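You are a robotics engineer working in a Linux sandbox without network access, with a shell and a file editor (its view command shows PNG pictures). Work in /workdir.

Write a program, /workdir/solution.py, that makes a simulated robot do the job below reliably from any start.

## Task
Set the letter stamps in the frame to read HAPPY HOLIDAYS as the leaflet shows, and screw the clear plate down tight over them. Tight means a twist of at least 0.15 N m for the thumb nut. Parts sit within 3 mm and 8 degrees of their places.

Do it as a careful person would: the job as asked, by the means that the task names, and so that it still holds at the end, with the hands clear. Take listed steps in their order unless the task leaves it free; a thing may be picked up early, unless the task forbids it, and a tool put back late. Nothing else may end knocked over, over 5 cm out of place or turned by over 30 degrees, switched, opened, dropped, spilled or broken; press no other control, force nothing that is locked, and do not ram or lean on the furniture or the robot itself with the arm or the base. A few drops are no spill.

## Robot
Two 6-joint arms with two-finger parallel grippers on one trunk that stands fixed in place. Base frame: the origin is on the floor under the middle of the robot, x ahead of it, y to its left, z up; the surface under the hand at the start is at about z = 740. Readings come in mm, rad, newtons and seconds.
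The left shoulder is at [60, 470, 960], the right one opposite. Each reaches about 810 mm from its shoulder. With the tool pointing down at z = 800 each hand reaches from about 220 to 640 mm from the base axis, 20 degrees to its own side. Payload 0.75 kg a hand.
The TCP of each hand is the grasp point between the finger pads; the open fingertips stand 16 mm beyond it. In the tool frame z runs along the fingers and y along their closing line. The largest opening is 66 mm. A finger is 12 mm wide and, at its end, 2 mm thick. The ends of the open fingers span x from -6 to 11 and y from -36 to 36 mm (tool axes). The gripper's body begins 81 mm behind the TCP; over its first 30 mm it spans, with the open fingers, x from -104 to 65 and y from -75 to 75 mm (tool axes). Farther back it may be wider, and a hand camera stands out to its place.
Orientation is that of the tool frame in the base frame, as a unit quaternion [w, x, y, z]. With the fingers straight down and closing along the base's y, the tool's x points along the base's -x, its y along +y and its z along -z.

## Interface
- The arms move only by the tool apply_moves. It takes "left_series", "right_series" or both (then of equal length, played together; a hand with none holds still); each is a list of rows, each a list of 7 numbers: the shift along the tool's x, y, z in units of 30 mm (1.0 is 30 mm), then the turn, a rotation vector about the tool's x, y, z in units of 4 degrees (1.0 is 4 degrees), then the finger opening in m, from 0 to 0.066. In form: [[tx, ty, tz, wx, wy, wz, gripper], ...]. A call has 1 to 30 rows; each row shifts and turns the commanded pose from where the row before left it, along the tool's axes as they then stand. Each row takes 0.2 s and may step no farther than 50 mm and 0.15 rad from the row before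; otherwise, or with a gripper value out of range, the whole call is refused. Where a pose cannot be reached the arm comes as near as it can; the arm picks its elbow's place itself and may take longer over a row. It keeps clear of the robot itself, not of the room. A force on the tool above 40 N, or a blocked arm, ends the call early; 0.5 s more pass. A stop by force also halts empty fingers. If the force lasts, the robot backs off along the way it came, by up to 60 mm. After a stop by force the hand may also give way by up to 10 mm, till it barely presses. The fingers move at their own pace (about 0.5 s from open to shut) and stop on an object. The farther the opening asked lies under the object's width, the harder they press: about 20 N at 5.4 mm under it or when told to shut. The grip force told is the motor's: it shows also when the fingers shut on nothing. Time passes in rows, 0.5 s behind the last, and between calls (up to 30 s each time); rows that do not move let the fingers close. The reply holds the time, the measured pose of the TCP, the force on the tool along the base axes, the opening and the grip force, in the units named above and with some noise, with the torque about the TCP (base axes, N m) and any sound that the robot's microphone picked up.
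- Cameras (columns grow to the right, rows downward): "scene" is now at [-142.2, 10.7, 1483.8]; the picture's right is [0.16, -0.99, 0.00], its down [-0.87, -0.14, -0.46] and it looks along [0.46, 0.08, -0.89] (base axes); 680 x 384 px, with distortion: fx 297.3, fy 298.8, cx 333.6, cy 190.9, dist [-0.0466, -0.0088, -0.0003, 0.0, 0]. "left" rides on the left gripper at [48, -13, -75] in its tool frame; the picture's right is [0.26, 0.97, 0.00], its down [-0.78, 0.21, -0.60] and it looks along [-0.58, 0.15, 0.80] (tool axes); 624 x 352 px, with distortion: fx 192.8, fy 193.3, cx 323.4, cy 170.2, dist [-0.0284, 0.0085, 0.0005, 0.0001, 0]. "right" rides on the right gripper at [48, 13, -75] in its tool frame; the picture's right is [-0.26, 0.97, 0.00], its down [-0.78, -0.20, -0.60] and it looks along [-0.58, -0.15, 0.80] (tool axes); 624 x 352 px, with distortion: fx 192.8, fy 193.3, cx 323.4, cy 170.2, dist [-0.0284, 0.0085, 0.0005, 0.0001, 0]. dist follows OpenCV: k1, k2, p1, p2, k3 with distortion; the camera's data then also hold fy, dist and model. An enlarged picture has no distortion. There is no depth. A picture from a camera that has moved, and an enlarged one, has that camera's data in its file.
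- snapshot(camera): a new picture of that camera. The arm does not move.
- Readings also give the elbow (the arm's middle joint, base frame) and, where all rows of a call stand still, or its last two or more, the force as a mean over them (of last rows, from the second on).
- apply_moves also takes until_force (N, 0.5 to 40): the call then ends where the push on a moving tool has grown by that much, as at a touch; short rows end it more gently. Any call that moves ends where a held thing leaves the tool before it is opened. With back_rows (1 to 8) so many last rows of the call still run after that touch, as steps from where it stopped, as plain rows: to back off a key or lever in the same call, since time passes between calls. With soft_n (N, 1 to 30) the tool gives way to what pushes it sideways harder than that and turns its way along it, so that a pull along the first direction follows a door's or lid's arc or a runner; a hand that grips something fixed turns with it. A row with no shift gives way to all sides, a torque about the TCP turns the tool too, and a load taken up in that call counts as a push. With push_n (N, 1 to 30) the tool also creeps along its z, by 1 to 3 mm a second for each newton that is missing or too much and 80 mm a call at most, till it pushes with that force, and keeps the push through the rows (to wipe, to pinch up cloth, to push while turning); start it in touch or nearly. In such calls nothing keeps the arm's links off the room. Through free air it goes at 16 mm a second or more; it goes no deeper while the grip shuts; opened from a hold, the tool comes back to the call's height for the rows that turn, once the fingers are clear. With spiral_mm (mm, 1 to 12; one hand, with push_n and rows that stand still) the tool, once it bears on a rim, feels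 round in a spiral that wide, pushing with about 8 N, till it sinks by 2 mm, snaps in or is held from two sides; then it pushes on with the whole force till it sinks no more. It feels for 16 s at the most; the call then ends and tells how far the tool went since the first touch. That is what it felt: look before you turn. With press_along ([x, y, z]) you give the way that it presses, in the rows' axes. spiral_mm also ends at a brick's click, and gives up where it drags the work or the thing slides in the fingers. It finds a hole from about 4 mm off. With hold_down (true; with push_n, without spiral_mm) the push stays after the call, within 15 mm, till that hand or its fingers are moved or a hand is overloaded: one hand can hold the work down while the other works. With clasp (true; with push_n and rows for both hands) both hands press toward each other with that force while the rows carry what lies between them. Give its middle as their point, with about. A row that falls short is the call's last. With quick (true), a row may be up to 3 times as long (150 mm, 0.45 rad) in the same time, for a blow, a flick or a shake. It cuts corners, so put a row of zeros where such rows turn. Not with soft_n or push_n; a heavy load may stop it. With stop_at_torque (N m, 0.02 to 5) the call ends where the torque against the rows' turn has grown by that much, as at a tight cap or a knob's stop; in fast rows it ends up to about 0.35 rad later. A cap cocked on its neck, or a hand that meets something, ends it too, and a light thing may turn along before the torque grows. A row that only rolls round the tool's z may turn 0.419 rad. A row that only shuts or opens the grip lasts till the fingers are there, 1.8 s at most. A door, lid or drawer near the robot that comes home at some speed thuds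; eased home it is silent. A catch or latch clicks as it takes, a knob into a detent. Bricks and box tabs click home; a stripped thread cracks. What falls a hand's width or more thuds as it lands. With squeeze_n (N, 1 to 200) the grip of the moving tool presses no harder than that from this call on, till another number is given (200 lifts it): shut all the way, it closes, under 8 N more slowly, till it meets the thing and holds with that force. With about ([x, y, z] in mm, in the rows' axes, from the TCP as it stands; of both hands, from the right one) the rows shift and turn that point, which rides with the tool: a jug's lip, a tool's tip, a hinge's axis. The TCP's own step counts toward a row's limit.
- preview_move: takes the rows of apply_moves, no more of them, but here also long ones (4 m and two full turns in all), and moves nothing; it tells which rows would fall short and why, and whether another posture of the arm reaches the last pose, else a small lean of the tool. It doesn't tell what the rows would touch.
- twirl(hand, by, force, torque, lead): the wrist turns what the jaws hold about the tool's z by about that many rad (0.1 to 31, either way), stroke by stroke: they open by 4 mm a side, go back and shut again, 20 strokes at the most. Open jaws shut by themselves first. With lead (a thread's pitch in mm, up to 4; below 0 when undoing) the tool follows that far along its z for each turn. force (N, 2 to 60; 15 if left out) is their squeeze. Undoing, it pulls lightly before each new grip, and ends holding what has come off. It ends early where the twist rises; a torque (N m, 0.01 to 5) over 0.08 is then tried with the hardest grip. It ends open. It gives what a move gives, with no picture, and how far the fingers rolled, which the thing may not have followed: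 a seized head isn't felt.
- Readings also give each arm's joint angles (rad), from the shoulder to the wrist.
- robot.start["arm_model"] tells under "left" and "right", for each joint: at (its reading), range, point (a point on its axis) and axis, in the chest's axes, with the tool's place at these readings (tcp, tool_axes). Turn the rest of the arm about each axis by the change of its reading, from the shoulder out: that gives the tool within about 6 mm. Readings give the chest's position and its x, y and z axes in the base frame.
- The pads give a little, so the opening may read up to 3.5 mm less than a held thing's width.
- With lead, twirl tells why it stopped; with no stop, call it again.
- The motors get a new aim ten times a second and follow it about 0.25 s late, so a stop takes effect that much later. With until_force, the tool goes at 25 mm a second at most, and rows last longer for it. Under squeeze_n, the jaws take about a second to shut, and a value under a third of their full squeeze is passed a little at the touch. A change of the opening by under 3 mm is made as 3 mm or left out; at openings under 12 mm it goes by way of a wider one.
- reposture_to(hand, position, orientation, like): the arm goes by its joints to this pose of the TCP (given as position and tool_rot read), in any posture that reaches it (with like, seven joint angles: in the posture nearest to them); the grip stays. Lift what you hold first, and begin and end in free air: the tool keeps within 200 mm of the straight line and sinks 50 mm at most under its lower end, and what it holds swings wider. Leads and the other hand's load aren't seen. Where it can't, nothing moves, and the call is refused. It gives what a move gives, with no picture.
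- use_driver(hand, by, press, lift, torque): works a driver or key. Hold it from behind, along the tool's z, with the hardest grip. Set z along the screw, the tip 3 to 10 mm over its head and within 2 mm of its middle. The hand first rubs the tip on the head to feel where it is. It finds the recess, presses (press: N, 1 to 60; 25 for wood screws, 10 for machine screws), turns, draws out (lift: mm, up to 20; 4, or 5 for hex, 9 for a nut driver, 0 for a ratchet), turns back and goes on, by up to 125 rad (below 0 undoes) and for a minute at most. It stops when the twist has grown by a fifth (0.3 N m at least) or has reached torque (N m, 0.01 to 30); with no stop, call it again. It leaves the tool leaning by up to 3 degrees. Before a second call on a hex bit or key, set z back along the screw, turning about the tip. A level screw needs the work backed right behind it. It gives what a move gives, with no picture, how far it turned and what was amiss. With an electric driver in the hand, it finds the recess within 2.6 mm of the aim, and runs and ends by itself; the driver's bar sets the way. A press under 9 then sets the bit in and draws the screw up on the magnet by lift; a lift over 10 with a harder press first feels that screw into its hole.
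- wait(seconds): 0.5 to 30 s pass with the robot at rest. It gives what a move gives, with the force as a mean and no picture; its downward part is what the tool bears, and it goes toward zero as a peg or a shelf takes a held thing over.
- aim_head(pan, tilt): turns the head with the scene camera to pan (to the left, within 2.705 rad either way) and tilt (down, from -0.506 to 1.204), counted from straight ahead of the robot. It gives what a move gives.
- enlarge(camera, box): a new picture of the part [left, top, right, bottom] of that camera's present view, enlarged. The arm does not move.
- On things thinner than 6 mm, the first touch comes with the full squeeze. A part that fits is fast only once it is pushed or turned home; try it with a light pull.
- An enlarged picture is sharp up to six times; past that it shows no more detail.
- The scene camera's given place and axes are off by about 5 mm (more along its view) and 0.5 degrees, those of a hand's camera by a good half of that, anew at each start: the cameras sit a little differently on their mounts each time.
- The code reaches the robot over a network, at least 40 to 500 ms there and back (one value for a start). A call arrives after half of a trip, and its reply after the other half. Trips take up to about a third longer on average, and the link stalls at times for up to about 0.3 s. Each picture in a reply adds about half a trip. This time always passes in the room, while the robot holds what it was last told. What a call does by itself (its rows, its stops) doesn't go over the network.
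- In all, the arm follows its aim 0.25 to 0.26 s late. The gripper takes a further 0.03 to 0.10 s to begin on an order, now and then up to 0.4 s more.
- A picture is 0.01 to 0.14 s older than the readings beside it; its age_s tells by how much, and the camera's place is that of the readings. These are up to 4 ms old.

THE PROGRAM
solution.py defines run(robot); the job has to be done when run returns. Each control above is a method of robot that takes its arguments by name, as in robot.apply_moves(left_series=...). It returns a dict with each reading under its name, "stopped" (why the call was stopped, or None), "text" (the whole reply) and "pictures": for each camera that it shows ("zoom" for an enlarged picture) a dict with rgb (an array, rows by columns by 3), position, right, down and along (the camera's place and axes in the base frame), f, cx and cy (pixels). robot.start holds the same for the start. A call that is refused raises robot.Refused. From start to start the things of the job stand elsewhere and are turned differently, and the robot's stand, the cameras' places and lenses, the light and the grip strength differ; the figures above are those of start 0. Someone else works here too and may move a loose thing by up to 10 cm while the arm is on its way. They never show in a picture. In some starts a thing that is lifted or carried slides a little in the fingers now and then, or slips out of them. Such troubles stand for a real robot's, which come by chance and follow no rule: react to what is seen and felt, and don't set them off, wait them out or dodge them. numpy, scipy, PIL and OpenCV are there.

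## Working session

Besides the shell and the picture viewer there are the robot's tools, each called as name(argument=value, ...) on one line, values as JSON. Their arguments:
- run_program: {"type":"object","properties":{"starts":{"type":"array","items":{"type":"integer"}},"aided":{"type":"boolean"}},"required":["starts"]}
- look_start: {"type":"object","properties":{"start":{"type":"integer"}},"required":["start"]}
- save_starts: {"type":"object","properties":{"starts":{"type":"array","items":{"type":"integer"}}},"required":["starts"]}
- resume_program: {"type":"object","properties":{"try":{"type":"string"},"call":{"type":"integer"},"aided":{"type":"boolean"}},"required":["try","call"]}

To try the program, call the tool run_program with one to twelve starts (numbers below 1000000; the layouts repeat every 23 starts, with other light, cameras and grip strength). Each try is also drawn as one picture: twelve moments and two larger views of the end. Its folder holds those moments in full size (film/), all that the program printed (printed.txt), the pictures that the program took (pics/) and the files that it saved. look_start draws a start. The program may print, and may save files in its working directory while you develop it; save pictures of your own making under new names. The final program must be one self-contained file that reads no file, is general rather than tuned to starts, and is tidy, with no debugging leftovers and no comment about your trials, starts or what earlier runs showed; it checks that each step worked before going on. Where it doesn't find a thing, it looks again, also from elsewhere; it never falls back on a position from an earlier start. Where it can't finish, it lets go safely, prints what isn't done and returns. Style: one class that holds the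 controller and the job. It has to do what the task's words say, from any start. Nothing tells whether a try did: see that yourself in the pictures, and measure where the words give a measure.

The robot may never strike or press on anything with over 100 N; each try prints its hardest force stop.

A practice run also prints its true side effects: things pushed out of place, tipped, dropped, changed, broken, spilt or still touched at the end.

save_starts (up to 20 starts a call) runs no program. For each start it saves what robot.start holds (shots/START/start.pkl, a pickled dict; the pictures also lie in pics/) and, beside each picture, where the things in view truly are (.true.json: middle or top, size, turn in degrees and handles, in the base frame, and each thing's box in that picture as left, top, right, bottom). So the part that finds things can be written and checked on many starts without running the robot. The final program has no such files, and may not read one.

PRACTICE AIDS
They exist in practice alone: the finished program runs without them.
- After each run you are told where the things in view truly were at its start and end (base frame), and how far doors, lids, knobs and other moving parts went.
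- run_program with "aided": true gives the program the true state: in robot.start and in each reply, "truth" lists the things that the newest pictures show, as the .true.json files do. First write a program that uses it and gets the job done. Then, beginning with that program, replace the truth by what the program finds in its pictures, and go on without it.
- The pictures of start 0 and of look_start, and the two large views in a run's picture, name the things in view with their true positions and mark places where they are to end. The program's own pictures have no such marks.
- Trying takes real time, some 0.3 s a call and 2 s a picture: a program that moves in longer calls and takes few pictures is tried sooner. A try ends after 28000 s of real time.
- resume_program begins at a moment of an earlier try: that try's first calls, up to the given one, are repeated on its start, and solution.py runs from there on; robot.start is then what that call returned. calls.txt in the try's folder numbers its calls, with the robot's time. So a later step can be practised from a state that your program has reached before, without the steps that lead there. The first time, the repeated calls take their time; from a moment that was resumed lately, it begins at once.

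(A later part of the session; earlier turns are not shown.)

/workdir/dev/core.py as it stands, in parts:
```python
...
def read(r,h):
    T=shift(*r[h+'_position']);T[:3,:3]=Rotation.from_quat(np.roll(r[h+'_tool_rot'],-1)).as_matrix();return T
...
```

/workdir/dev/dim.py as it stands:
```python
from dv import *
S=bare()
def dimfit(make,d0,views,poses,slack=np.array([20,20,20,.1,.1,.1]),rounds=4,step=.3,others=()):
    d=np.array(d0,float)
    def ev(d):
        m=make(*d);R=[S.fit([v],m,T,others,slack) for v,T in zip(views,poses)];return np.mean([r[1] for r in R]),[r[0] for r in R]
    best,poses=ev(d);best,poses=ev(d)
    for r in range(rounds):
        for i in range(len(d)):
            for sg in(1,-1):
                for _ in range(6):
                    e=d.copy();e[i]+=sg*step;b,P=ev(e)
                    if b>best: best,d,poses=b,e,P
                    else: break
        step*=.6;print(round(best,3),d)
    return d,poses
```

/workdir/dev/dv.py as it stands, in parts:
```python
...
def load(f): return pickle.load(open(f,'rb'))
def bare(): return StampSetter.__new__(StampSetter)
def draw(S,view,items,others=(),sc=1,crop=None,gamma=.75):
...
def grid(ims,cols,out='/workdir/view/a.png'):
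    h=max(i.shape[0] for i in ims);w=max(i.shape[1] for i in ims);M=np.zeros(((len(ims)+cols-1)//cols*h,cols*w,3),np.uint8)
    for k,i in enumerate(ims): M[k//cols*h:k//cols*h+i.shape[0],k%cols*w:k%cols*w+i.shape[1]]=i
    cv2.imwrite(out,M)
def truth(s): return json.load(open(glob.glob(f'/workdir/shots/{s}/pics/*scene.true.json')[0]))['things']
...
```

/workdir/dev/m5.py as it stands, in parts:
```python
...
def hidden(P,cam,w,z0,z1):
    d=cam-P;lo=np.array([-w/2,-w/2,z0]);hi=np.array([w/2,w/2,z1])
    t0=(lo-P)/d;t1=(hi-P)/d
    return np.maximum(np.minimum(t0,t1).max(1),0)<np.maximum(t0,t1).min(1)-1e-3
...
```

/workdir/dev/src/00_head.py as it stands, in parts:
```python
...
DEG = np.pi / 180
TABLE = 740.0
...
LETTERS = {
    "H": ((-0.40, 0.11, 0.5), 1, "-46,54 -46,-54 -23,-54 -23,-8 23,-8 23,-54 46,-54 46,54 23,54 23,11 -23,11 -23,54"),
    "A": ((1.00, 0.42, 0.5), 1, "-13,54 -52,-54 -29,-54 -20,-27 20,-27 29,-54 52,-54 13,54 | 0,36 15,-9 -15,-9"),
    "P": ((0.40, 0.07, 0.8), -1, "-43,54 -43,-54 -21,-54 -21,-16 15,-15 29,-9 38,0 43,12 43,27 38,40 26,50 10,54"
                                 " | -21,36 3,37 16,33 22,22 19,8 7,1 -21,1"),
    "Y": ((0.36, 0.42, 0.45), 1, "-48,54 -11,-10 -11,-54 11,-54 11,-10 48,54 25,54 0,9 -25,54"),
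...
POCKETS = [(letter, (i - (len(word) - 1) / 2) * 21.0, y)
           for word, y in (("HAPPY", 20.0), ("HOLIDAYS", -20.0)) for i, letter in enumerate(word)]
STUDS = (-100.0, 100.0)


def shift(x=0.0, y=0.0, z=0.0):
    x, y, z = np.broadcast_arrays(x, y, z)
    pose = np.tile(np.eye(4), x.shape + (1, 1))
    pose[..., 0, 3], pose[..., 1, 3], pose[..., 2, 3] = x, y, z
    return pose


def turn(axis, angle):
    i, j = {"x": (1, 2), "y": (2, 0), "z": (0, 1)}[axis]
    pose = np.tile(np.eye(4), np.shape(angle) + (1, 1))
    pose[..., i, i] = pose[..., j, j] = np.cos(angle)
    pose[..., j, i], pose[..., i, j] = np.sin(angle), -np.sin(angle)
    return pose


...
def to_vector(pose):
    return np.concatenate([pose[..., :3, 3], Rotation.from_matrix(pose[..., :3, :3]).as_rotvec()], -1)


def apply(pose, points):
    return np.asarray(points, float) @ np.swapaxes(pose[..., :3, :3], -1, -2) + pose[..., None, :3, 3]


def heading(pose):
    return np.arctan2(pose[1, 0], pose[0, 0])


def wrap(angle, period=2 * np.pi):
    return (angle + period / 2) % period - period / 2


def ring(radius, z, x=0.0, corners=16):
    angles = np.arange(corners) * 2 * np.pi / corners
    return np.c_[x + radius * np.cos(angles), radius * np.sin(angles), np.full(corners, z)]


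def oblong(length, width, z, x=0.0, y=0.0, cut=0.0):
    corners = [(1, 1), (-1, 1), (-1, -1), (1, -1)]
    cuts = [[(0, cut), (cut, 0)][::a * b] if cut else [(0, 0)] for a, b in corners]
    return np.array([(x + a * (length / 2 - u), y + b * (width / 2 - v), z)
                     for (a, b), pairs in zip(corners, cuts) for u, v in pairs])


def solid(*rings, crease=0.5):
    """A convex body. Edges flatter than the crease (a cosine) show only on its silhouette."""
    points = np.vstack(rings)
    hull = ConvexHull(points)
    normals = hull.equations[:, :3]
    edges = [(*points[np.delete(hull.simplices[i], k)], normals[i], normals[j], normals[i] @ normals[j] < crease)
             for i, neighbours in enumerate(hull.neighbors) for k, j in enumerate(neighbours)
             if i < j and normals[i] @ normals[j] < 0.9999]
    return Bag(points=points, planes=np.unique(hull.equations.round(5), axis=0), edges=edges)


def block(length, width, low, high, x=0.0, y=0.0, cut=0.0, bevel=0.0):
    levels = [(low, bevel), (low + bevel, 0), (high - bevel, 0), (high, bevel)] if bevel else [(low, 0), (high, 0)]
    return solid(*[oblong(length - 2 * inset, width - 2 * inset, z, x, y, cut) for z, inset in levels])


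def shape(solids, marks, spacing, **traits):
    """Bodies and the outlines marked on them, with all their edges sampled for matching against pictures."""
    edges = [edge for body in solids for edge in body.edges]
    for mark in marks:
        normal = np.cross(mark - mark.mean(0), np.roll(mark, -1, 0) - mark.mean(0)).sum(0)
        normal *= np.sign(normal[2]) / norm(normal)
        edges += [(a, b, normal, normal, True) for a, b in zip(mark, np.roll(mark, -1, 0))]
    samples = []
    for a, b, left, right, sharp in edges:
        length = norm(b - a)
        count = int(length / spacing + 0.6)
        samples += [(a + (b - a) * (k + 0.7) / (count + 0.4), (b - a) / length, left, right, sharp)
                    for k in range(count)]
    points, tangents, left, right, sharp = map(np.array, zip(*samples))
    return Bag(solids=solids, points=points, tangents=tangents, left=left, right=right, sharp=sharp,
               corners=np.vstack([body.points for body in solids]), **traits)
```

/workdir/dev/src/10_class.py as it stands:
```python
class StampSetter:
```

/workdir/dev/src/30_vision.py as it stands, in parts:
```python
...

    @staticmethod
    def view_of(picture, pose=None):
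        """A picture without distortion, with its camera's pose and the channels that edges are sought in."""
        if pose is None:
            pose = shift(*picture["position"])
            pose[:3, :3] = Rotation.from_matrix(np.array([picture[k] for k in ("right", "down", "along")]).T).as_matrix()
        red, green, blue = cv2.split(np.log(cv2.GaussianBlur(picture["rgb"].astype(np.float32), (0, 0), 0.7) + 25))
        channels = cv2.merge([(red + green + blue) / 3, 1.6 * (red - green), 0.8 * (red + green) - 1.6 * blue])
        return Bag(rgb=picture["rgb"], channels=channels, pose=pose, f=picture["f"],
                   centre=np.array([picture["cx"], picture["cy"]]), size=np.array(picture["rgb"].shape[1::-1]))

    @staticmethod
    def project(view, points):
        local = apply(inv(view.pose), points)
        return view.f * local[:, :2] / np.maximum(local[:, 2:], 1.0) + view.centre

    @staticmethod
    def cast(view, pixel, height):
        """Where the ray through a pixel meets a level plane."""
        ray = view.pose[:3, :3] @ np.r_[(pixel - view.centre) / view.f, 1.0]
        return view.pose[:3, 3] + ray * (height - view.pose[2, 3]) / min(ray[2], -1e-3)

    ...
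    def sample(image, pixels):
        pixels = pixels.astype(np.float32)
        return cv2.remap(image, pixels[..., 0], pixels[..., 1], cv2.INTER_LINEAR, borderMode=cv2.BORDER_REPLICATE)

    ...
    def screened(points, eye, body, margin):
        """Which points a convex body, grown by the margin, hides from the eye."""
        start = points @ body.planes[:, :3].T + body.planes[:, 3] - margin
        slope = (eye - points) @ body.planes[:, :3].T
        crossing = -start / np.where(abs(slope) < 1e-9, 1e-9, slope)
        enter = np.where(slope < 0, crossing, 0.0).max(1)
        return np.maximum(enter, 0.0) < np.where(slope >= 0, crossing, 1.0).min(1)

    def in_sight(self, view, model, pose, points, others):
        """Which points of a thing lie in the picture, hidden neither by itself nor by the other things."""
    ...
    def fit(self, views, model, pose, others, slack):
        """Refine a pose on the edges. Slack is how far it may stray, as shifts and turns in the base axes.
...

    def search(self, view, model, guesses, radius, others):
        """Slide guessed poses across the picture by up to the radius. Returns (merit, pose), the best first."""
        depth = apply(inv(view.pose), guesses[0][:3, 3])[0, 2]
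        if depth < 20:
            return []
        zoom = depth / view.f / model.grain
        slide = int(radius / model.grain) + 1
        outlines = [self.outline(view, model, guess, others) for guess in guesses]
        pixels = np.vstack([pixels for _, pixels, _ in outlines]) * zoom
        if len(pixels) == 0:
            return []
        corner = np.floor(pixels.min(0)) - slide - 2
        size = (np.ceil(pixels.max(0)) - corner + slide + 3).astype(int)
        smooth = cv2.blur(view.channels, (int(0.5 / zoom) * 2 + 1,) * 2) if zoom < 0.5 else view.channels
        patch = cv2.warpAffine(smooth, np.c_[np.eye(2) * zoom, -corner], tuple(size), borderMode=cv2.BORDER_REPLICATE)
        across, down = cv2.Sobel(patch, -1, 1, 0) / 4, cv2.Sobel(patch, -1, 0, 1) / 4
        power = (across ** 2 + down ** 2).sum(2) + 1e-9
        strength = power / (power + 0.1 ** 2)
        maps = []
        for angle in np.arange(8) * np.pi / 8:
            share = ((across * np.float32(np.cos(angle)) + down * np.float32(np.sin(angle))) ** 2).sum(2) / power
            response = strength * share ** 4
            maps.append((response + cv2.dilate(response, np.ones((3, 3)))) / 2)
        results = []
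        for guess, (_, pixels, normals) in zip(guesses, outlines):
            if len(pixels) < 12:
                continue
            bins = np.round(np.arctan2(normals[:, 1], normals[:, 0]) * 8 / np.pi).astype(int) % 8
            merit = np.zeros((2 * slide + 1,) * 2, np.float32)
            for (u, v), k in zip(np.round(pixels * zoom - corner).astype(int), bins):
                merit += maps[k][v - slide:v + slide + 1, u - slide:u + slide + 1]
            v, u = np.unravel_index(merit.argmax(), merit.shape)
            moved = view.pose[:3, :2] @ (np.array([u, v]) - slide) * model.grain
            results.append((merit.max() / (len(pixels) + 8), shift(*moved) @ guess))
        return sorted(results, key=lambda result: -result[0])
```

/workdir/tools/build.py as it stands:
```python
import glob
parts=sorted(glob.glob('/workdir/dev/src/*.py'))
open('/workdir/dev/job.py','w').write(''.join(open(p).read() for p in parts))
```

View /workdir/view/a.png

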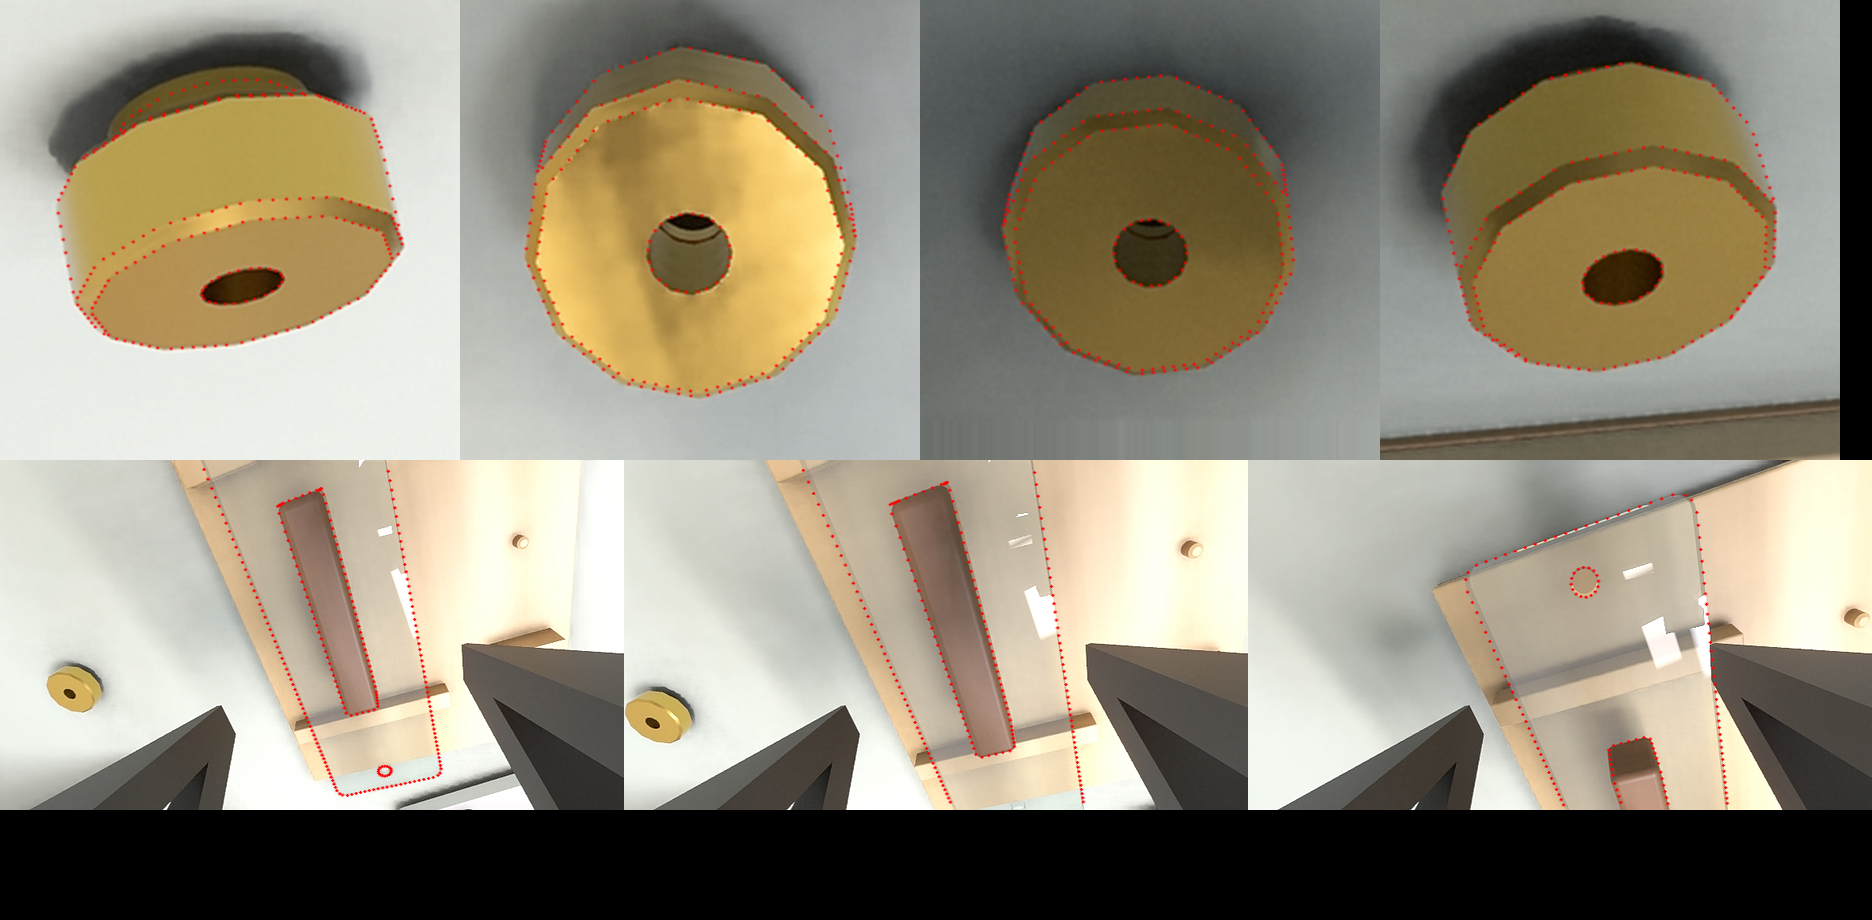

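```bash
cd /workdir; cat > dev/src/20_models.py <<'E'

    # ---------------------------------------------------------------- what the things look like
    # grain: finest detail worth matching; halo: margin it hides around itself; rests: how it can lie on a level top;
    # period: turn after which it looks the same; sides: ways the fingers can close on it; width: across those sides.

    @staticmethod
    def stamp_model(letter):
        colour, ink, outline = LETTERS[letter]
        marks = [np.array([[*map(float, point.split(",")), 70] for point in part.split()]) / 10
                 for part in outline.split("|")]
        glyph = np.zeros((280, 280), np.uint8)
        cv2.fillPoly(glyph, [np.int32(mark[:, :2] * 20 + 140) for mark in marks], 1)
        glyph = cv2.resize(cv2.GaussianBlur(ink * glyph.astype(float), (0, 0), 5), (40, 40), interpolation=cv2.INTER_AREA)
        solids = [block(18, 18, -7, 7, bevel=0.5, cut=0.5),
                  solid(oblong(14, 14, -7), oblong(14, 14, -19), oblong(12, 12, -21)), block(11, 11, -23, -21)]
        quarters = turn("z", np.arange(4) * np.pi / 2)
        rests = [shift(z=23), shift(z=7) @ turn("x", np.pi), *(shift(z=9) @ turn("y", np.pi / 2) @ quarters)]
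        return shape(solids, marks, 1.3, name=f"stamp {letter}", grain=0.7, halo=1.0, colour=colour, glyph=glyph,
                     rests=rests, period=2 * np.pi, sides=quarters, width=18.0)

    @staticmethod
    def nut_model():
        wheel = solid(*[ring(radius, z, corners=12) for radius, z in ((12.7, -4.7), (13, -4.4), (13, 3.8), (12, 4.8))],
                      crease=0.8)
        flats = turn("z", (np.arange(12) + 0.5) * np.pi / 6)
        rests = [shift(z=9.2), shift(z=4.8) @ turn("x", np.pi), shift(z=12.6) @ turn("y", np.pi / 2) @ flats[0]]
        return shape([wheel, solid(ring(8.3, -9.2), ring(8.3, -4.7))], [ring(3.3, 4.8, corners=12)], 1.4,
                     name="thumb nut", grain=0.7, halo=1.0, colour=(0.28, 0.88, 0.7), rests=rests, period=np.pi / 6,
                     sides=flats, width=25.1)

    @staticmethod
    def plate_model():
        marks = [oblong(226, 66, -13, cut=3.5)] + [ring(4.1, -13, x, corners=10) for x in STUDS]
        return shape([block(89, 15.6, -13, 9, bevel=1.5, cut=1.5)], marks, 3.0, name="clear plate", grain=1.2, halo=1.0,
                     clear=[block(226, 66, -18, -13)], colour=(0.42, 0.38, 0.4), rests=[shift(z=18)], period=np.pi,
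                     sides=turn("z", np.array([0, np.pi])), width=16.0)

    @staticmethod
    def frame_model():
        posts = [solid(ring(radius, low, x), ring(radius, high, x))
                 for x in STUDS for radius, low, high in ((8, 0, 14), (3, 14, 30.5))]
        pockets = [oblong(14.8, 14.8, 0, x, y) for _, x, y in POCKETS]
        return shape([block(230, 90, -12, 0, cut=3.5)] + posts, pockets, 3.0, name="frame", grain=1.2, halo=0.0,
                     rests=[shift(z=16.5)], period=2 * np.pi)

    @staticmethod
    def rack_model():
        holes = [oblong(15, 15, 0, x, y) for x in (-72, -24, 24, 72) for y in (-50, 0, 50)]
        return shape([block(196, 156, -17, 0), block(202, 162, -23, -17)], holes, 5.0, name="rack", grain=2.0, halo=0.0,
                     rests=[shift(z=25)], period=np.pi)

    @staticmethod
    def tray_model():
        rails = [block(10, 90, 0, 12, x, 33) for x in (-65, 65)]
        pegs = [block(5, 5, 0, 8, x, -55) for x in (0, 60)]
        return shape([block(218, 159, -6, 0), block(30, 30, 0, 17, -58, -54)] + rails + pegs,
                     [oblong(15, 15, 17, -58, -54)], 5.0, name="tray", grain=2.0, halo=0.0, rests=[shift(z=8)],
                     period=2 * np.pi)

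    @staticmethod
    def leaflet_model():
        lean = turn("x", 57 * DEG)
        strips = [solid(apply(lean, block(424, 20, -3, 0, y=y).points), crease=-1) for y in range(10, 300, 20)]
        panels = [apply(lean, oblong(100, 125, 0, x, 72)) for x in (-150, -50, 50, 150)]
        return shape([solid(apply(lean, block(424, 297, -3, 0, y=148.5).points))], panels, 6.0, name="leaflet", grain=2.5,
                     halo=0.0, bulk=strips, rests=[shift(z=2)], period=2 * np.pi)

    @staticmethod
    def finger_model(gap):
        """Both fingers in the tool frame, at this opening."""
        fingers = []
        for side in (-1, 1):
            tips = np.array([(-3.18, -0.12, 15.0), (6.47, 0.08, 15.55), (-3.18, 1.43, 15.0), (6.47, 1.63, 15.55)])
            slopes = np.array([(-0.373, 0.103, -1), (0.183, 0.103, -1), (-0.373, 0.439, -1), (0.193, 0.439, -1)])
            fingers.append(solid((np.vstack([tips, tips + 65 * slopes]) + [0, gap / 2, 0]) * [1, side, 1]))
        return shape(fingers, [], 1.2, grain=0.7, halo=1.0)
E
python3 - <<'E'
p='/workdir/dev/src/00_head.py';s=open(p).read()
s=s[:s.index("    points, tangents, left, right, sharp = map")]+'''    points, tangents, left, right, sharp = map(np.array, zip(*samples))
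    bulk = traits.pop("bulk", solids + traits.pop("clear", []))
    corners = np.vstack([body.points for body in bulk])
    return Bag(solids=solids, bulk=bulk, corners=corners, radius=norm(corners, axis=1).max(), points=points,
               tangents=tangents, left=left, right=right, sharp=sharp, **{"colour": None, "glyph": None, **traits})


'''
s=s.replace('''    return Bag(points=points, planes=np.unique(hull.equations.round(5), axis=0), edges=edges)''','''    triangles = points[hull.simplices]
    areas = norm(np.cross(triangles[:, 1] - triangles[:, 0], triangles[:, 2] - triangles[:, 0]), axis=1)
    mixes = np.array([(4, 1, 1), (1, 4, 1), (1, 1, 4), (3, 3, 1), (3, 1, 3), (1, 3, 3)])
    skin = (mixes / mixes.sum(1, keepdims=True) @ triangles[areas > 0.2 * areas.max()]).reshape(-1, 3)
    return Bag(points=points, planes=np.unique(hull.equations.round(5), axis=0), edges=edges, skin=skin)''')
open(p,'w').write(s)
p='/workdir/dev/src/30_vision.py';s=open(p).read()
s=s.replace("def search(self, view, model, guesses, radius, others):","def search(self, view, model, guesses, radius, others, coarse=1):")
s=s.replace('''        zoom = depth / view.f / model.grain
        slide = int(radius / model.grain) + 1
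''','''        grain = model.grain * coarse
        zoom, slide = depth / view.f / grain, int(radius / grain) + 1
''').replace("(np.array([u, v]) - slide) * model.grain","(np.array([u, v]) - slide) * grain")
s=s.replace('''        outlines = [self.outline(view, model, guess, others) for guess in guesses]
        pixels = np.vstack([pixels for _, pixels, _ in outlines]) * zoom''','''        outlines = [[part[::coarse] for part in self.outline(view, model, guess, others)[1:]] for guess in guesses]
        pixels = np.vstack([pixels for pixels, _ in outlines]) * zoom''').replace("for guess, (_, pixels, normals) in zip(guesses, outlines)","for guess, (pixels, normals) in zip(guesses, outlines)")
s=s.replace('''        return Bag(rgb=picture["rgb"], channels=channels, pose=pose, f=picture["f"],
''','''        tones = StampSetter.tones(picture["rgb"][::6, ::6]).reshape(-1, 3)
        pale = tones[(norm(tones[:, :2], axis=1) < 0.25) & (tones[:, 2] > 4.3)]
        white = np.median(pale, 0) if len(pale) > 50 else np.array([0, 0, 5.0])
        return Bag(rgb=picture["rgb"], channels=channels, white=white, pose=pose, f=picture["f"],
''')
s=s.replace('''    @staticmethod
    def project(''','''    @staticmethod
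    def tones(rgb):
        red, green, blue = np.moveaxis(np.log(rgb + np.float32(8)), -1, 0)
        return np.stack([red - green, (red + green) / 2 - blue, np.maximum(np.maximum(red, green), blue)], -1)

    def likeness(self, view, rgb, colour):
        """How well pixels agree with a colour, from 0 to 1, allowing for shade and glare."""
        tones, hue = self.tones(rgb) - view.white, np.array(colour[:2])
        depth = tones[..., :2] @ hue / (hue @ hue)
        aside = tones[..., :2] @ [hue[1], -hue[0]] / norm(hue) / (0.06 + 0.13 * norm(hue))
        faded = np.maximum(abs(depth - 1) - 0.3, 0) / 0.25
        shaded = np.maximum(abs(tones[..., 2] - np.log(colour[2])) - 0.55, 0) / 0.4
        return np.exp(-aside ** 2 - faded ** 2 - shaded ** 2)

    @staticmethod
    def project(''')
s+='''
    def read_letter(self, view, model, pose, others):
        """How well the top face matches the letter in each quarter turn, and how much that counts. None if hidden."""
        steps = (np.arange(40) - 19.5) * 0.35
        face = np.stack([*np.meshgrid(steps, steps), np.full((40, 40), 7.0)], -1).reshape(-1, 3)
        eye = apply(inv(pose), view.pose[:3, 3])[0] - [0, 0, 7]
        seen = self.in_sight(view, model, pose, face, others)
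        if eye[2] < 0.2 * norm(eye) or seen.mean() < 0.6:
            return None
        shade = self.sample(view.channels, self.project(view, apply(pose, face[seen]))[None])[0, :, 0]
        matches = [np.corrcoef(shade, np.rot90(model.glyph, -k).ravel()[seen])[0, 1] for k in range(4)]
        return np.nan_to_num(matches), min(view.f * eye[2] / (eye @ eye), 5.0) ** 2

    def match(self, view, model, guesses, radius, others, slack, coarse=1):
        """The best sighting near these guesses: its pose, a score from 0 to 1 and what its letter tells."""
        best = Bag(score=0.0)
        for _, pose in self.search(view, model, guesses, radius, others, coarse)[:3]:
            if coarse > 1:
                near = pose @ turn("z", np.linspace(-2, 2, 5) * DEG)
                pose = (self.search(view, model, near, 8, others) or [(0, pose)])[0][1]
            pose, score = self.fit([view], model, pose, others, slack)
            votes = np.zeros(4)
            if model.colour and score > 0:
                skin = model.solids[0].skin
                skin = skin[self.in_sight(view, model, pose, skin, others)]
                rgb = self.sample(view.rgb, self.project(view, apply(pose, skin))[None]) if len(skin) else None
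                score *= 0.0 if rgb is None else min(1.0, 0.2 + 1.6 * self.likeness(view, rgb, model.colour).mean())
            if model.glyph is not None and score > 0:
                matches, weight = self.read_letter(view, model, pose, others) or (np.full(4, 0.6), 0.0)
                score *= min(1.0, 0.4 + 0.75 * matches.max())
                votes = (matches - matches.max()) * weight
            if score > best.score:
                best = Bag(score=score, pose=pose, votes=votes)
        return best
'''
open(p,'w').write(s)
E
cat > dev/src/40_survey.py <<'E'

    # ---------------------------------------------------------------- finding the things

    def around(self, view, point, radius, but=None):
        """The known things that may hide something at this point from the view, and the hand that took it."""
        eye, found = view.pose[:3, 3], []
        for thing in self.things:
            if thing is not but and thing.pose is not None:
                share = np.clip((thing.pose[:3, 3] - point) @ (eye - point) / norm(eye - point) ** 2, 0, 1)
                if norm(point + share * (eye - point) - thing.pose[:3, 3]) < radius + thing.model.radius:
                    found.append(thing)
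        return found + getattr(view, "fingers", [])

    def floor(self, point, sunk=False):
        """The height that a thing rests at here; a sunk one hangs by its head in a hole of the rack or the frame."""
        for fixture in (self.frame, self.rack, self.tray):
            if fixture.pose is not None:
                local = apply(inv(fixture.pose), [point[0], point[1], fixture.pose[2, 3]])[0]
                if (abs(local[:2]) < fixture.model.solids[0].points[:, :2].max(0)).all():
                    return fixture.pose[2, 3] - (16 if sunk and fixture is not self.tray else 0)
        return TABLE

    def find_fixture(self, view, thing, middle, radius, headings):
        guesses = shift(*middle, TABLE) @ turn("z", headings) @ thing.model.rests[0]
        sighting = self.match(view, thing.model, guesses, radius, [], LEVEL, coarse=2)
        thing.pose = sighting.pose if sighting.score > 0.4 else None

    def colour_spots(self, view, model):
        """Pixels where a patch of the thing's colour stands out, the clearest first."""
        size = view.f / (view.pose[2, 3] - TABLE) * 2.5
        small = cv2.resize(view.rgb, None, fx=1 / size, fy=1 / size, interpolation=cv2.INTER_AREA)
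        alike = self.likeness(view, small, model.colour).astype(np.float32)
        spots = cv2.GaussianBlur(alike, (0, 0), 2.5)
        if model.radius < 50:
            spots -= 0.7 * cv2.GaussianBlur(alike, (0, 0), 8)
        rows, columns = np.nonzero((spots >= cv2.dilate(spots, np.ones((7, 7)))) & (spots > 0.1))
        return (np.c_[columns, rows][np.argsort(-spots[rows, columns])] + 0.5) * size - 0.5

    def find_part(self, view, thing):
        """Look for a stamp, a nut or the plate all over a view from above, upright first. True if found."""
        model, best = thing.model, Bag(score=0.0)
        spots = []
        for pixel in self.colour_spots(view, model):
            point = self.cast(view, pixel, TABLE + 20)
            others = self.around(view, point, model.radius, thing)
            ray = np.array([self.cast(view, pixel, self.floor(point) + 5)])
            if not any(self.screened(apply(inv(other.pose), ray), apply(inv(other.pose), view.pose[:3, 3])[0],
                                     other.model.solids[0], 0).any() for other in others):
                spots.append((pixel, point, others))
        headings = np.arange(0, model.period, min(10 * DEG, 5 / model.radius))
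        for rests in (model.rests[:1], model.rests[1:]):
            for pixel, point, others in spots[:8]:
                for rest in rests:
                    sunk = model.glyph is not None and rest is model.rests[0]
                    floor = self.floor(point, sunk) + (12 if thing is self.plate and self.floor(point) > TABLE else 0)
                    x, y, _ = self.cast(view, pixel, floor + rest[2, 3])
                    turns = headings if rest[2, 2] else np.arange(0, 2 * np.pi, 10 * DEG)
                    sighting = self.match(view, model, shift(x, y, floor) @ turn("z", turns) @ rest,
                                          6 + model.radius / 3, others, LEVEL)
                    if sighting.score > best.score:
                        best = sighting
                if best.score > 0.65:
                    break
            if best.score > 0.55:
                break
        thing.score = best.score
        if best.score < 0.33:
            return False
        thing.votes = np.zeros(4)
        self.adopt(thing, best)
        return True

    def adopt(self, thing, sighting):
        """Take over a sighting, turned to the quarter in which the letter has read best so far."""
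        thing.votes = thing.votes + sighting.votes
        quarter = int(np.argmax(thing.votes + [0.03, 0, 0, 0]))
        thing.pose, thing.votes = sighting.pose @ turn("z", quarter * np.pi / 2), np.roll(thing.votes, -quarter)
E
python3 - <<'E'
p='/workdir/dev/src/00_head.py';s=open(p).read()
s=s.replace('STUDS = (-100.0, 100.0)\n','''STUDS = (-100.0, 100.0)

# How far a fitted pose may stray from its guess: lying on a known level, or free.
LEVEL = np.array([10, 10, 0.05, 0.001, 0.001, 0.2])
FREE = np.array([10, 10, 10, 0.1, 0.1, 0.2])
''')
open(p,'w').write(s)
E
cat >> dev/dv.py <<'E'
def topdown(pics,k=1.3):
    pose=shift(*pics[0]['position'])@turn('z',-np.pi/2)@turn('x',np.pi);f=k*(pose[2,3]-TABLE)
    c=np.array([(700-pose[1,3])*k,(880-pose[0,3])*k]);size=(int(1400*k),int(700*k));K=np.array([[f,0,c[0]],[0,f,c[1]],[0,0,1]])
    out=np.zeros((size[1],size[0],3),np.uint8)+np.median(pics[1]['rgb'].reshape(-1,3),0).astype(np.uint8)
    for p in pics:
        v=StampSetter.view_of(p);Kp=np.array([[v.f,0,v.centre[0]],[0,v.f,v.centre[1]],[0,0,1]])
        cv2.warpPerspective(np.ascontiguousarray(p['rgb']),K@pose[:3,:3].T@v.pose[:3,:3]@inv(Kp),size,out,cv2.INTER_LINEAR,cv2.BORDER_TRANSPARENT)
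    return StampSetter.view_of(dict(rgb=out,f=f,cx=c[0],cy=c[1]),pose)
COL=dict(H='green',A='red',P='pink',Y='brown',O='orange',L='purple',I='yellow',D='blue',S='teal')
def furnish(S):
    mk=lambda m:Bag(model=m,pose=None,votes=np.zeros(4),score=0)
    S.frame,S.rack,S.tray,S.leaflet,S.plate=[mk(f()) for f in(S.frame_model,S.rack_model,S.tray_model,S.leaflet_model,S.plate_model)]
    S.stamps=[mk(S.stamp_model(l)) for l,_,_ in POCKETS];S.nuts=[mk(S.nut_model()) for _ in STUDS]
    S.things=[S.frame,S.rack,S.tray,S.leaflet,S.plate]+S.stamps+S.nuts
E
cat > dev/s1.py <<'E'
from dv import *
ims=[];res={}
for s in map(int,sys.argv[1:]):
    S=bare();furnish(S);t0=time.time()
    v=topdown([load(f'/workdir/runs/005_start{s}/t{i}.pkl')['pic'] for i in range(6)])
    for th in(S.frame,S.rack,S.tray): S.find_fixture(v,th,(480,0),420,np.arange(0,th.model.period,3*DEG))
    S.find_fixture(v,S.leaflet,(700,50),200,np.arange(-120,-60,2)*DEG);t1=time.time()
    for th in [S.plate]+sorted(S.stamps,key=lambda t:t.model.name[-1] in'YI')+S.nuts: S.find_part(v,th)
    tr=truth(s);F=[t for t in tr if 'frame' in t['name']][0];d=np.array(F['centre'][:2])-S.frame.pose[:2,3];out=[]
    for th in S.stamps:
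        l=th.model.name[-1]
        if th.pose is None: out.append(f'{l} MISSING {th.score:.2f}');continue
        c=apply(th.pose,[0,0,-8])[0];t=min((t for t in tr if t['name'].startswith(COL[l])),key=lambda t:norm(np.array(t['centre'][:2])-c[:2]))
        e=norm(c[:2]+d-t['centre'][:2]);dy=wrap(heading(th.pose)/DEG-t['yaw'],180 if l in'HIOS' else 360)
        out.append(f"{l}{th.score*100:.0f}/{e:.0f}"+(f"[{dy:.0f}d]" if abs(dy)>4 else'')+('' if th.pose[2,2]>.9 else'(flip)'))
    print(s,f'{t1-t0:.0f}+{time.time()-t1:.0f}s',d.round(),round(wrap(heading(S.frame.pose)/DEG-F['yaw'],360)),[t.model.name for t in S.things[:4] if t.pose is None],' '.join(out),'pl/n',[round(t.score,2) for t in[S.plate]+S.nuts])
    im=draw(S,v,[(t.model,t.pose) for t in S.things if t.pose is not None],gamma=1)[60:800,100:1600];ims.append(cv2.resize(im,None,fx=.62,fy=.62,interpolation=cv2.INTER_AREA))
    pickle.dump([t.pose for t in S.things],open(f'/workdir/dev/lay{s}.pkl','wb'))
grid(ims[:4],2,f'/workdir/view/s{sys.argv[1]}.png')
E
python3 tools/build.py; cd dev; export OMP_NUM_THREADS=1; (timeout 550 python3 s1.py 1 5 11 8 0 2 > /tmp/a.txt 2>&1 & timeout 550 python3 s1.py 3 4 6 7 9 10 >/tmp/b.txt 2>&1; wait); cat /tmp/a.txt /tmp/b.txt
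```

```text
1 3+4s [-5. -0.] -1 [] H68/2 A71/1 P86/1 P35/1 Y71/1 H59/2[86d](flip) O69/2 L60/1 I89/1 D62/1[5d] A57/1[4d] Y70/2 S74/1 pl/n [np.float64(0.72), np.float64(0.7), np.float64(0.75)]
5 2+3s [1. 0.] 0 [] H79/1 A74/1 P88/2 P81/1 Y83/1 H84/2 O78/1 L66/1 I91/1 D77/1 A59/1 Y84/2 S83/1 pl/n [np.float64(0.61), np.float64(0.82), np.float64(0.81)]
11 3+4s [-13.  12.] 0 ['tray'] H81/6 A69/5 P89/2 P76/5 Y79/6 H81/7 O77/3 L68/4 I91/4 D76/4 A59/4 Y83/6 S83/5 pl/n [np.float64(0.35), np.float64(0.76), np.float64(0.46)]
8 3+4s [ 7. 11.] 0 [] H71/7 A68/1[6d] P88/9 P58/6 Y70/7[-5d] H73/2 O69/3[85d] L62/6 I80/7 D67/7[6d] A62/8[6d] Y77/2 S76/5 pl/n [np.float64(0.64), np.float64(0.7), np.float64(0.71)]
0 3+2s [3. 7.] -1 [] H80/0 A80/1 P85/1 P78/1 Y84/1 H81/1 O75/2[87d] L69/0 I88/1 D70/0 A63/1 Y82/0 S89/0 pl/n [np.float64(0.79), np.float64(0.78), np.float64(0.72)]
2 3+5s [-4. -4.] 1 [] H67/3 A63/2 P84/2 P77/2 Y69/2 H71/2 O65/2[-85d] L58/2[4d] I80/2 D61/2[6d] A53/2[7d] Y63/2 S76/2[5d] pl/n [np.float64(0.66), np.float64(0.62), np.float64(0.62)]
3 3+2s [-2. -3.] 0 [] H83/1 A73/0 P88/0 P80/1 Y75/4 H86/1 O73/2[-87d] L69/0 I90/1 D73/0 A67/0 Y80/1 S87/0 pl/n [np.float64(0.68), np.float64(0.71), np.float64(0.71)]
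4 2+2s [3. 0.] 0 [] H66/2[5d] A72/1 P85/1 P75/1 Y75/1 H71/1 O76/1 L60/1 I85/1 D66/1[5d] A56/2[6d] Y75/1 S80/1[4d] pl/n [np.float64(0.68), np.float64(0.65), np.float64(0.63)]
6 2+2s [-3. -2.] 0 [] H78/3 A77/4 P86/3 P81/3 Y76/4 H82/2 O76/5[89d] L70/3 I90/3 D73/3 A69/3 Y77/1 S87/3 pl/n [np.float64(0.67), np.float64(0.8), np.float64(0.76)]
7 2+3s [ 7. -4.] 0 [] H81/3 A74/2 P84/2 P72/3 Y78/3 H79/3 O80/0 L61/3 I89/2 D70/3 A57/3[4d] Y78/2 S80/2 pl/n [np.float64(0.58), np.float64(0.74), np.float64(0.65)]
9 3+3s [ 2. -6.] 0 [] H75/2 A68/3[5d] P88/3 P77/3 Y72/2 H81/2 O67/3[-88d] L61/2 I83/2 D68/3[6d] A57/3[6d] Y74/5 S76/2 pl/n [np.float64(0.59), np.float64(0.69), np.float64(0.65)]
10 3+3s [-12.   3.] 0 ['tray'] H81/2 A81/4 P79/4 P81/5 Y84/6 H85/6 O72/2[-89d] L72/4 I88/4 D79/4 A65/4 Y80/3 S91/4 pl/n [np.float64(0.38), np.float64(0.81), np.float64(0.81)]
```

View /workdir/view/s1.png

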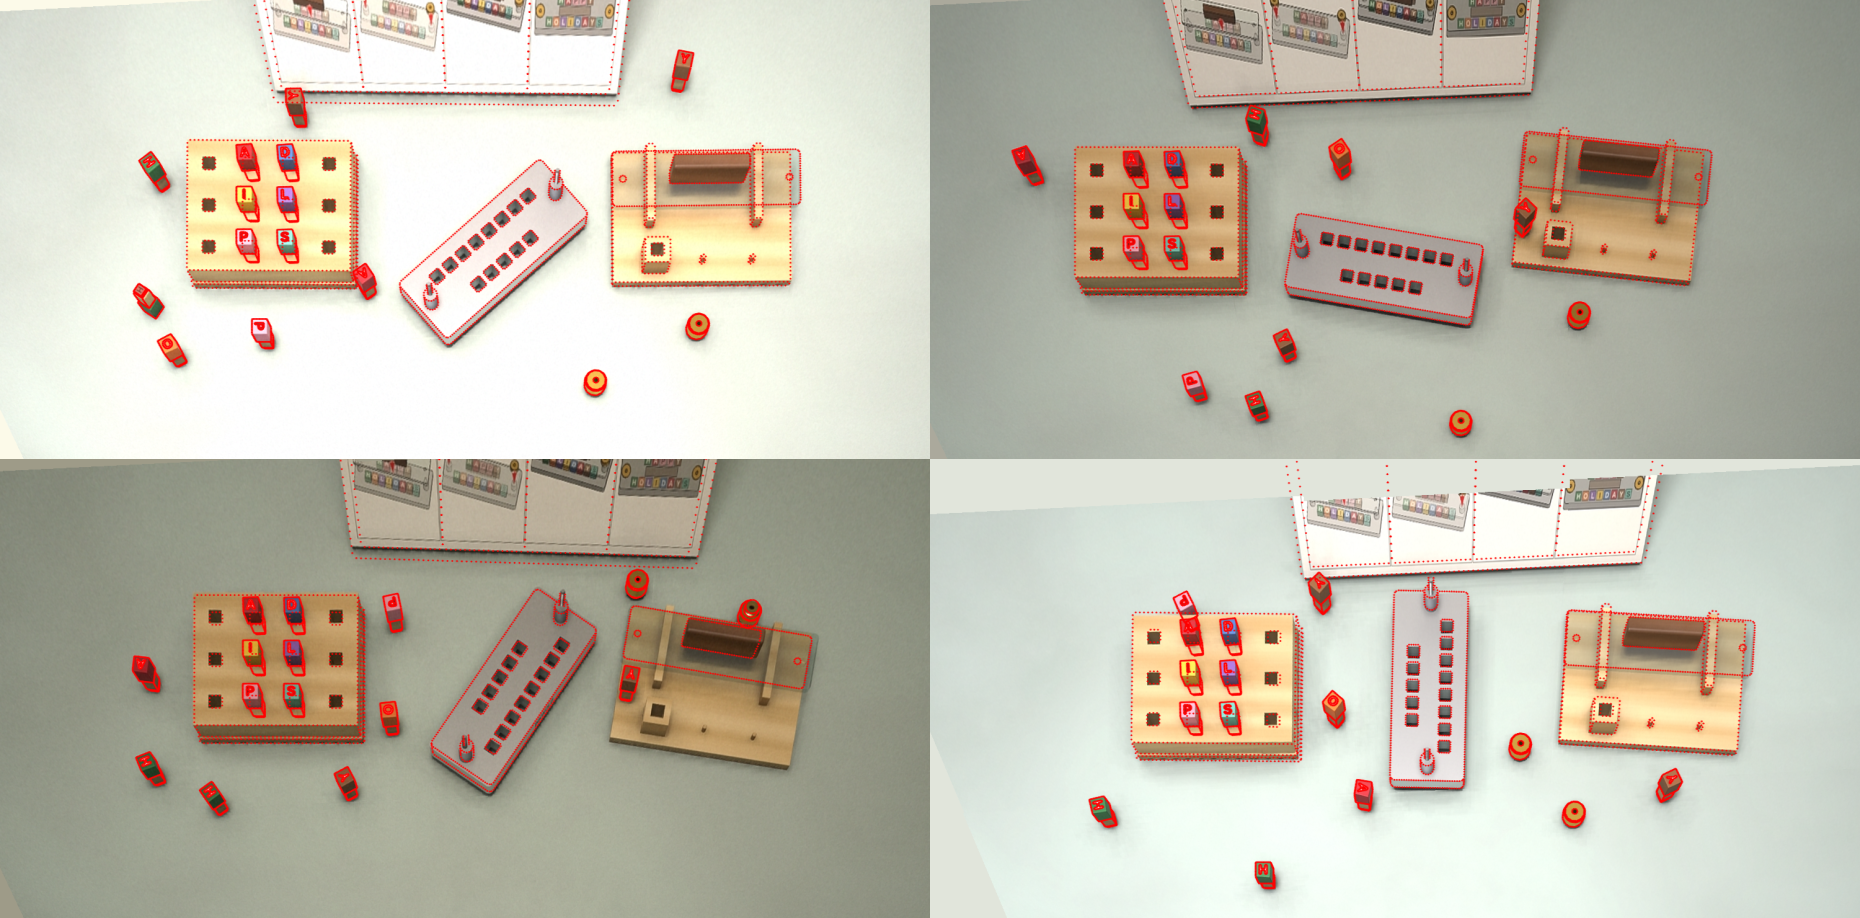

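```bash
cd /workdir; cat >> dev/dv.py <<'E'
def fixed_view(S,s):
    v=topdown([load(f'/workdir/runs/005_start{s}/t{i}.pkl')['pic'] for i in range(6)])
    F=[t for t in truth(s) if 'frame' in t['name']][0];T0=shift(*F['centre'][:2],756.5)@turn('z',F['yaw']*DEG);m=S.frame_model()
    T=S.match(v,m,np.array([T0]),30,[],np.array([10,10,10,.004,.004,.2])).pose
    for _ in range(2): T,sc=S.fit([v],m,T,[],np.array([10,10,10,.002,.002,.2]))
    v.pose=shift(*(T0-T)[:3,3])@v.pose
    return v,(T0-T)[:3,3],to_vector(T@inv(T0))[3:]/DEG,sc
E
cat > dev/o4.py <<'E'
from dim import *
V=[];LP=[]
for s in (0,4,6,9): v,*r=fixed_view(S,s);print(r);V.append(v);LP.append(load(f'/workdir/dev/lay{s}.pkl'))
def rack(l,w,h,l2,w2,h2): return shape([block(l,w,-h,0), block(l2,w2,-h2,-h)],[oblong(15,15,0,x,y) for x in(-72,-24,24,72) for y in(-50,0,50)],5.,grain=2.,halo=0.)
def tray(l,w,t,rw,rl,rh,rx,ry,b,bh,bx,by): return shape([block(l,w,-t,0),block(b,b,0,bh,bx,by)]+[block(rw,rl,0,rh,x,ry) for x in(-rx,rx)],[oblong(15,15,bh,bx,by)],5.,grain=2.,halo=0.)
def leaf(w,pw,ph,py,sp,ln):
    lean=turn('x',ln*DEG);return shape([solid(apply(lean,block(w,297,-3,0,y=148.5).points))],[apply(lean,oblong(pw,ph,0,x*sp,py)) for x in(-1.5,-.5,.5,1.5)],6.,grain=2.5,halo=0.)
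sl=np.array([10,10,1,.002,.002,.2])
w=sys.argv[1]
if w=='a':
    dimfit(rack,[196,156,17,202,162,23],V,[p[1] for p in LP],sl,3,1.);dimfit(leaf,[424,100,125,72,100,57],V,[p[3] for p in LP],sl,3,1.5)
else: dimfit(tray,[218,159,6,10,90,12,65,33,30,17,-58,-54],V,[p[2] for p in LP],sl,3,1.)
E
cd dev; export OMP_NUM_THREADS=1; (timeout 550 python3 o4.py a > /tmp/a.txt 2>&1 & timeout 550 python3 o4.py b >/tmp/b.txt 2>&1; wait); cat /tmp/a.txt; tail -3 /tmp/b.txt
```

```text
[array([ 6.77,  6.74, -4.13]), array([ 0.06,  0.28, -0.52]), np.float64(0.8068059853304889)]
[array([2.02, 0.41, 0.97]), array([ 0.05, -0.03, -0.21]), np.float64(0.7718702457585206)]
[array([-0.9 , -1.94, -2.4 ]), array([-0.08,  0.1 ,  0.25]), np.float64(0.8047287137098252)]
[array([-0.51, -6.42,  2.88]), array([0.13, 0.02, 0.13]), np.float64(0.873768273820951)]
0.769 [196. 156.  17. 201. 162.  23.]
0.806 [196.  156.6  16.4 200.4 162.   23. ]
0.807 [195.64 156.6   16.4  200.4  162.    23.  ]
0.669 [424. 100. 125.  69. 100.  60.]
0.669 [424. 100. 125.  69. 100.  60.]
0.673 [424.   100.   125.54  69.   100.    58.92]
0.693 [219. 160.   7.   9.  90.  11.  65.  34.  31.  16. -57. -54.]
0.719 [219.6 160.6   7.    9.6  90.6  11.   65.   33.4  31.   16.  -57.  -54. ]
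0.723 [219.6  160.6    7.     9.6   89.88  11.36  65.    33.04  31.    16.   -57.   -54.  ]
```

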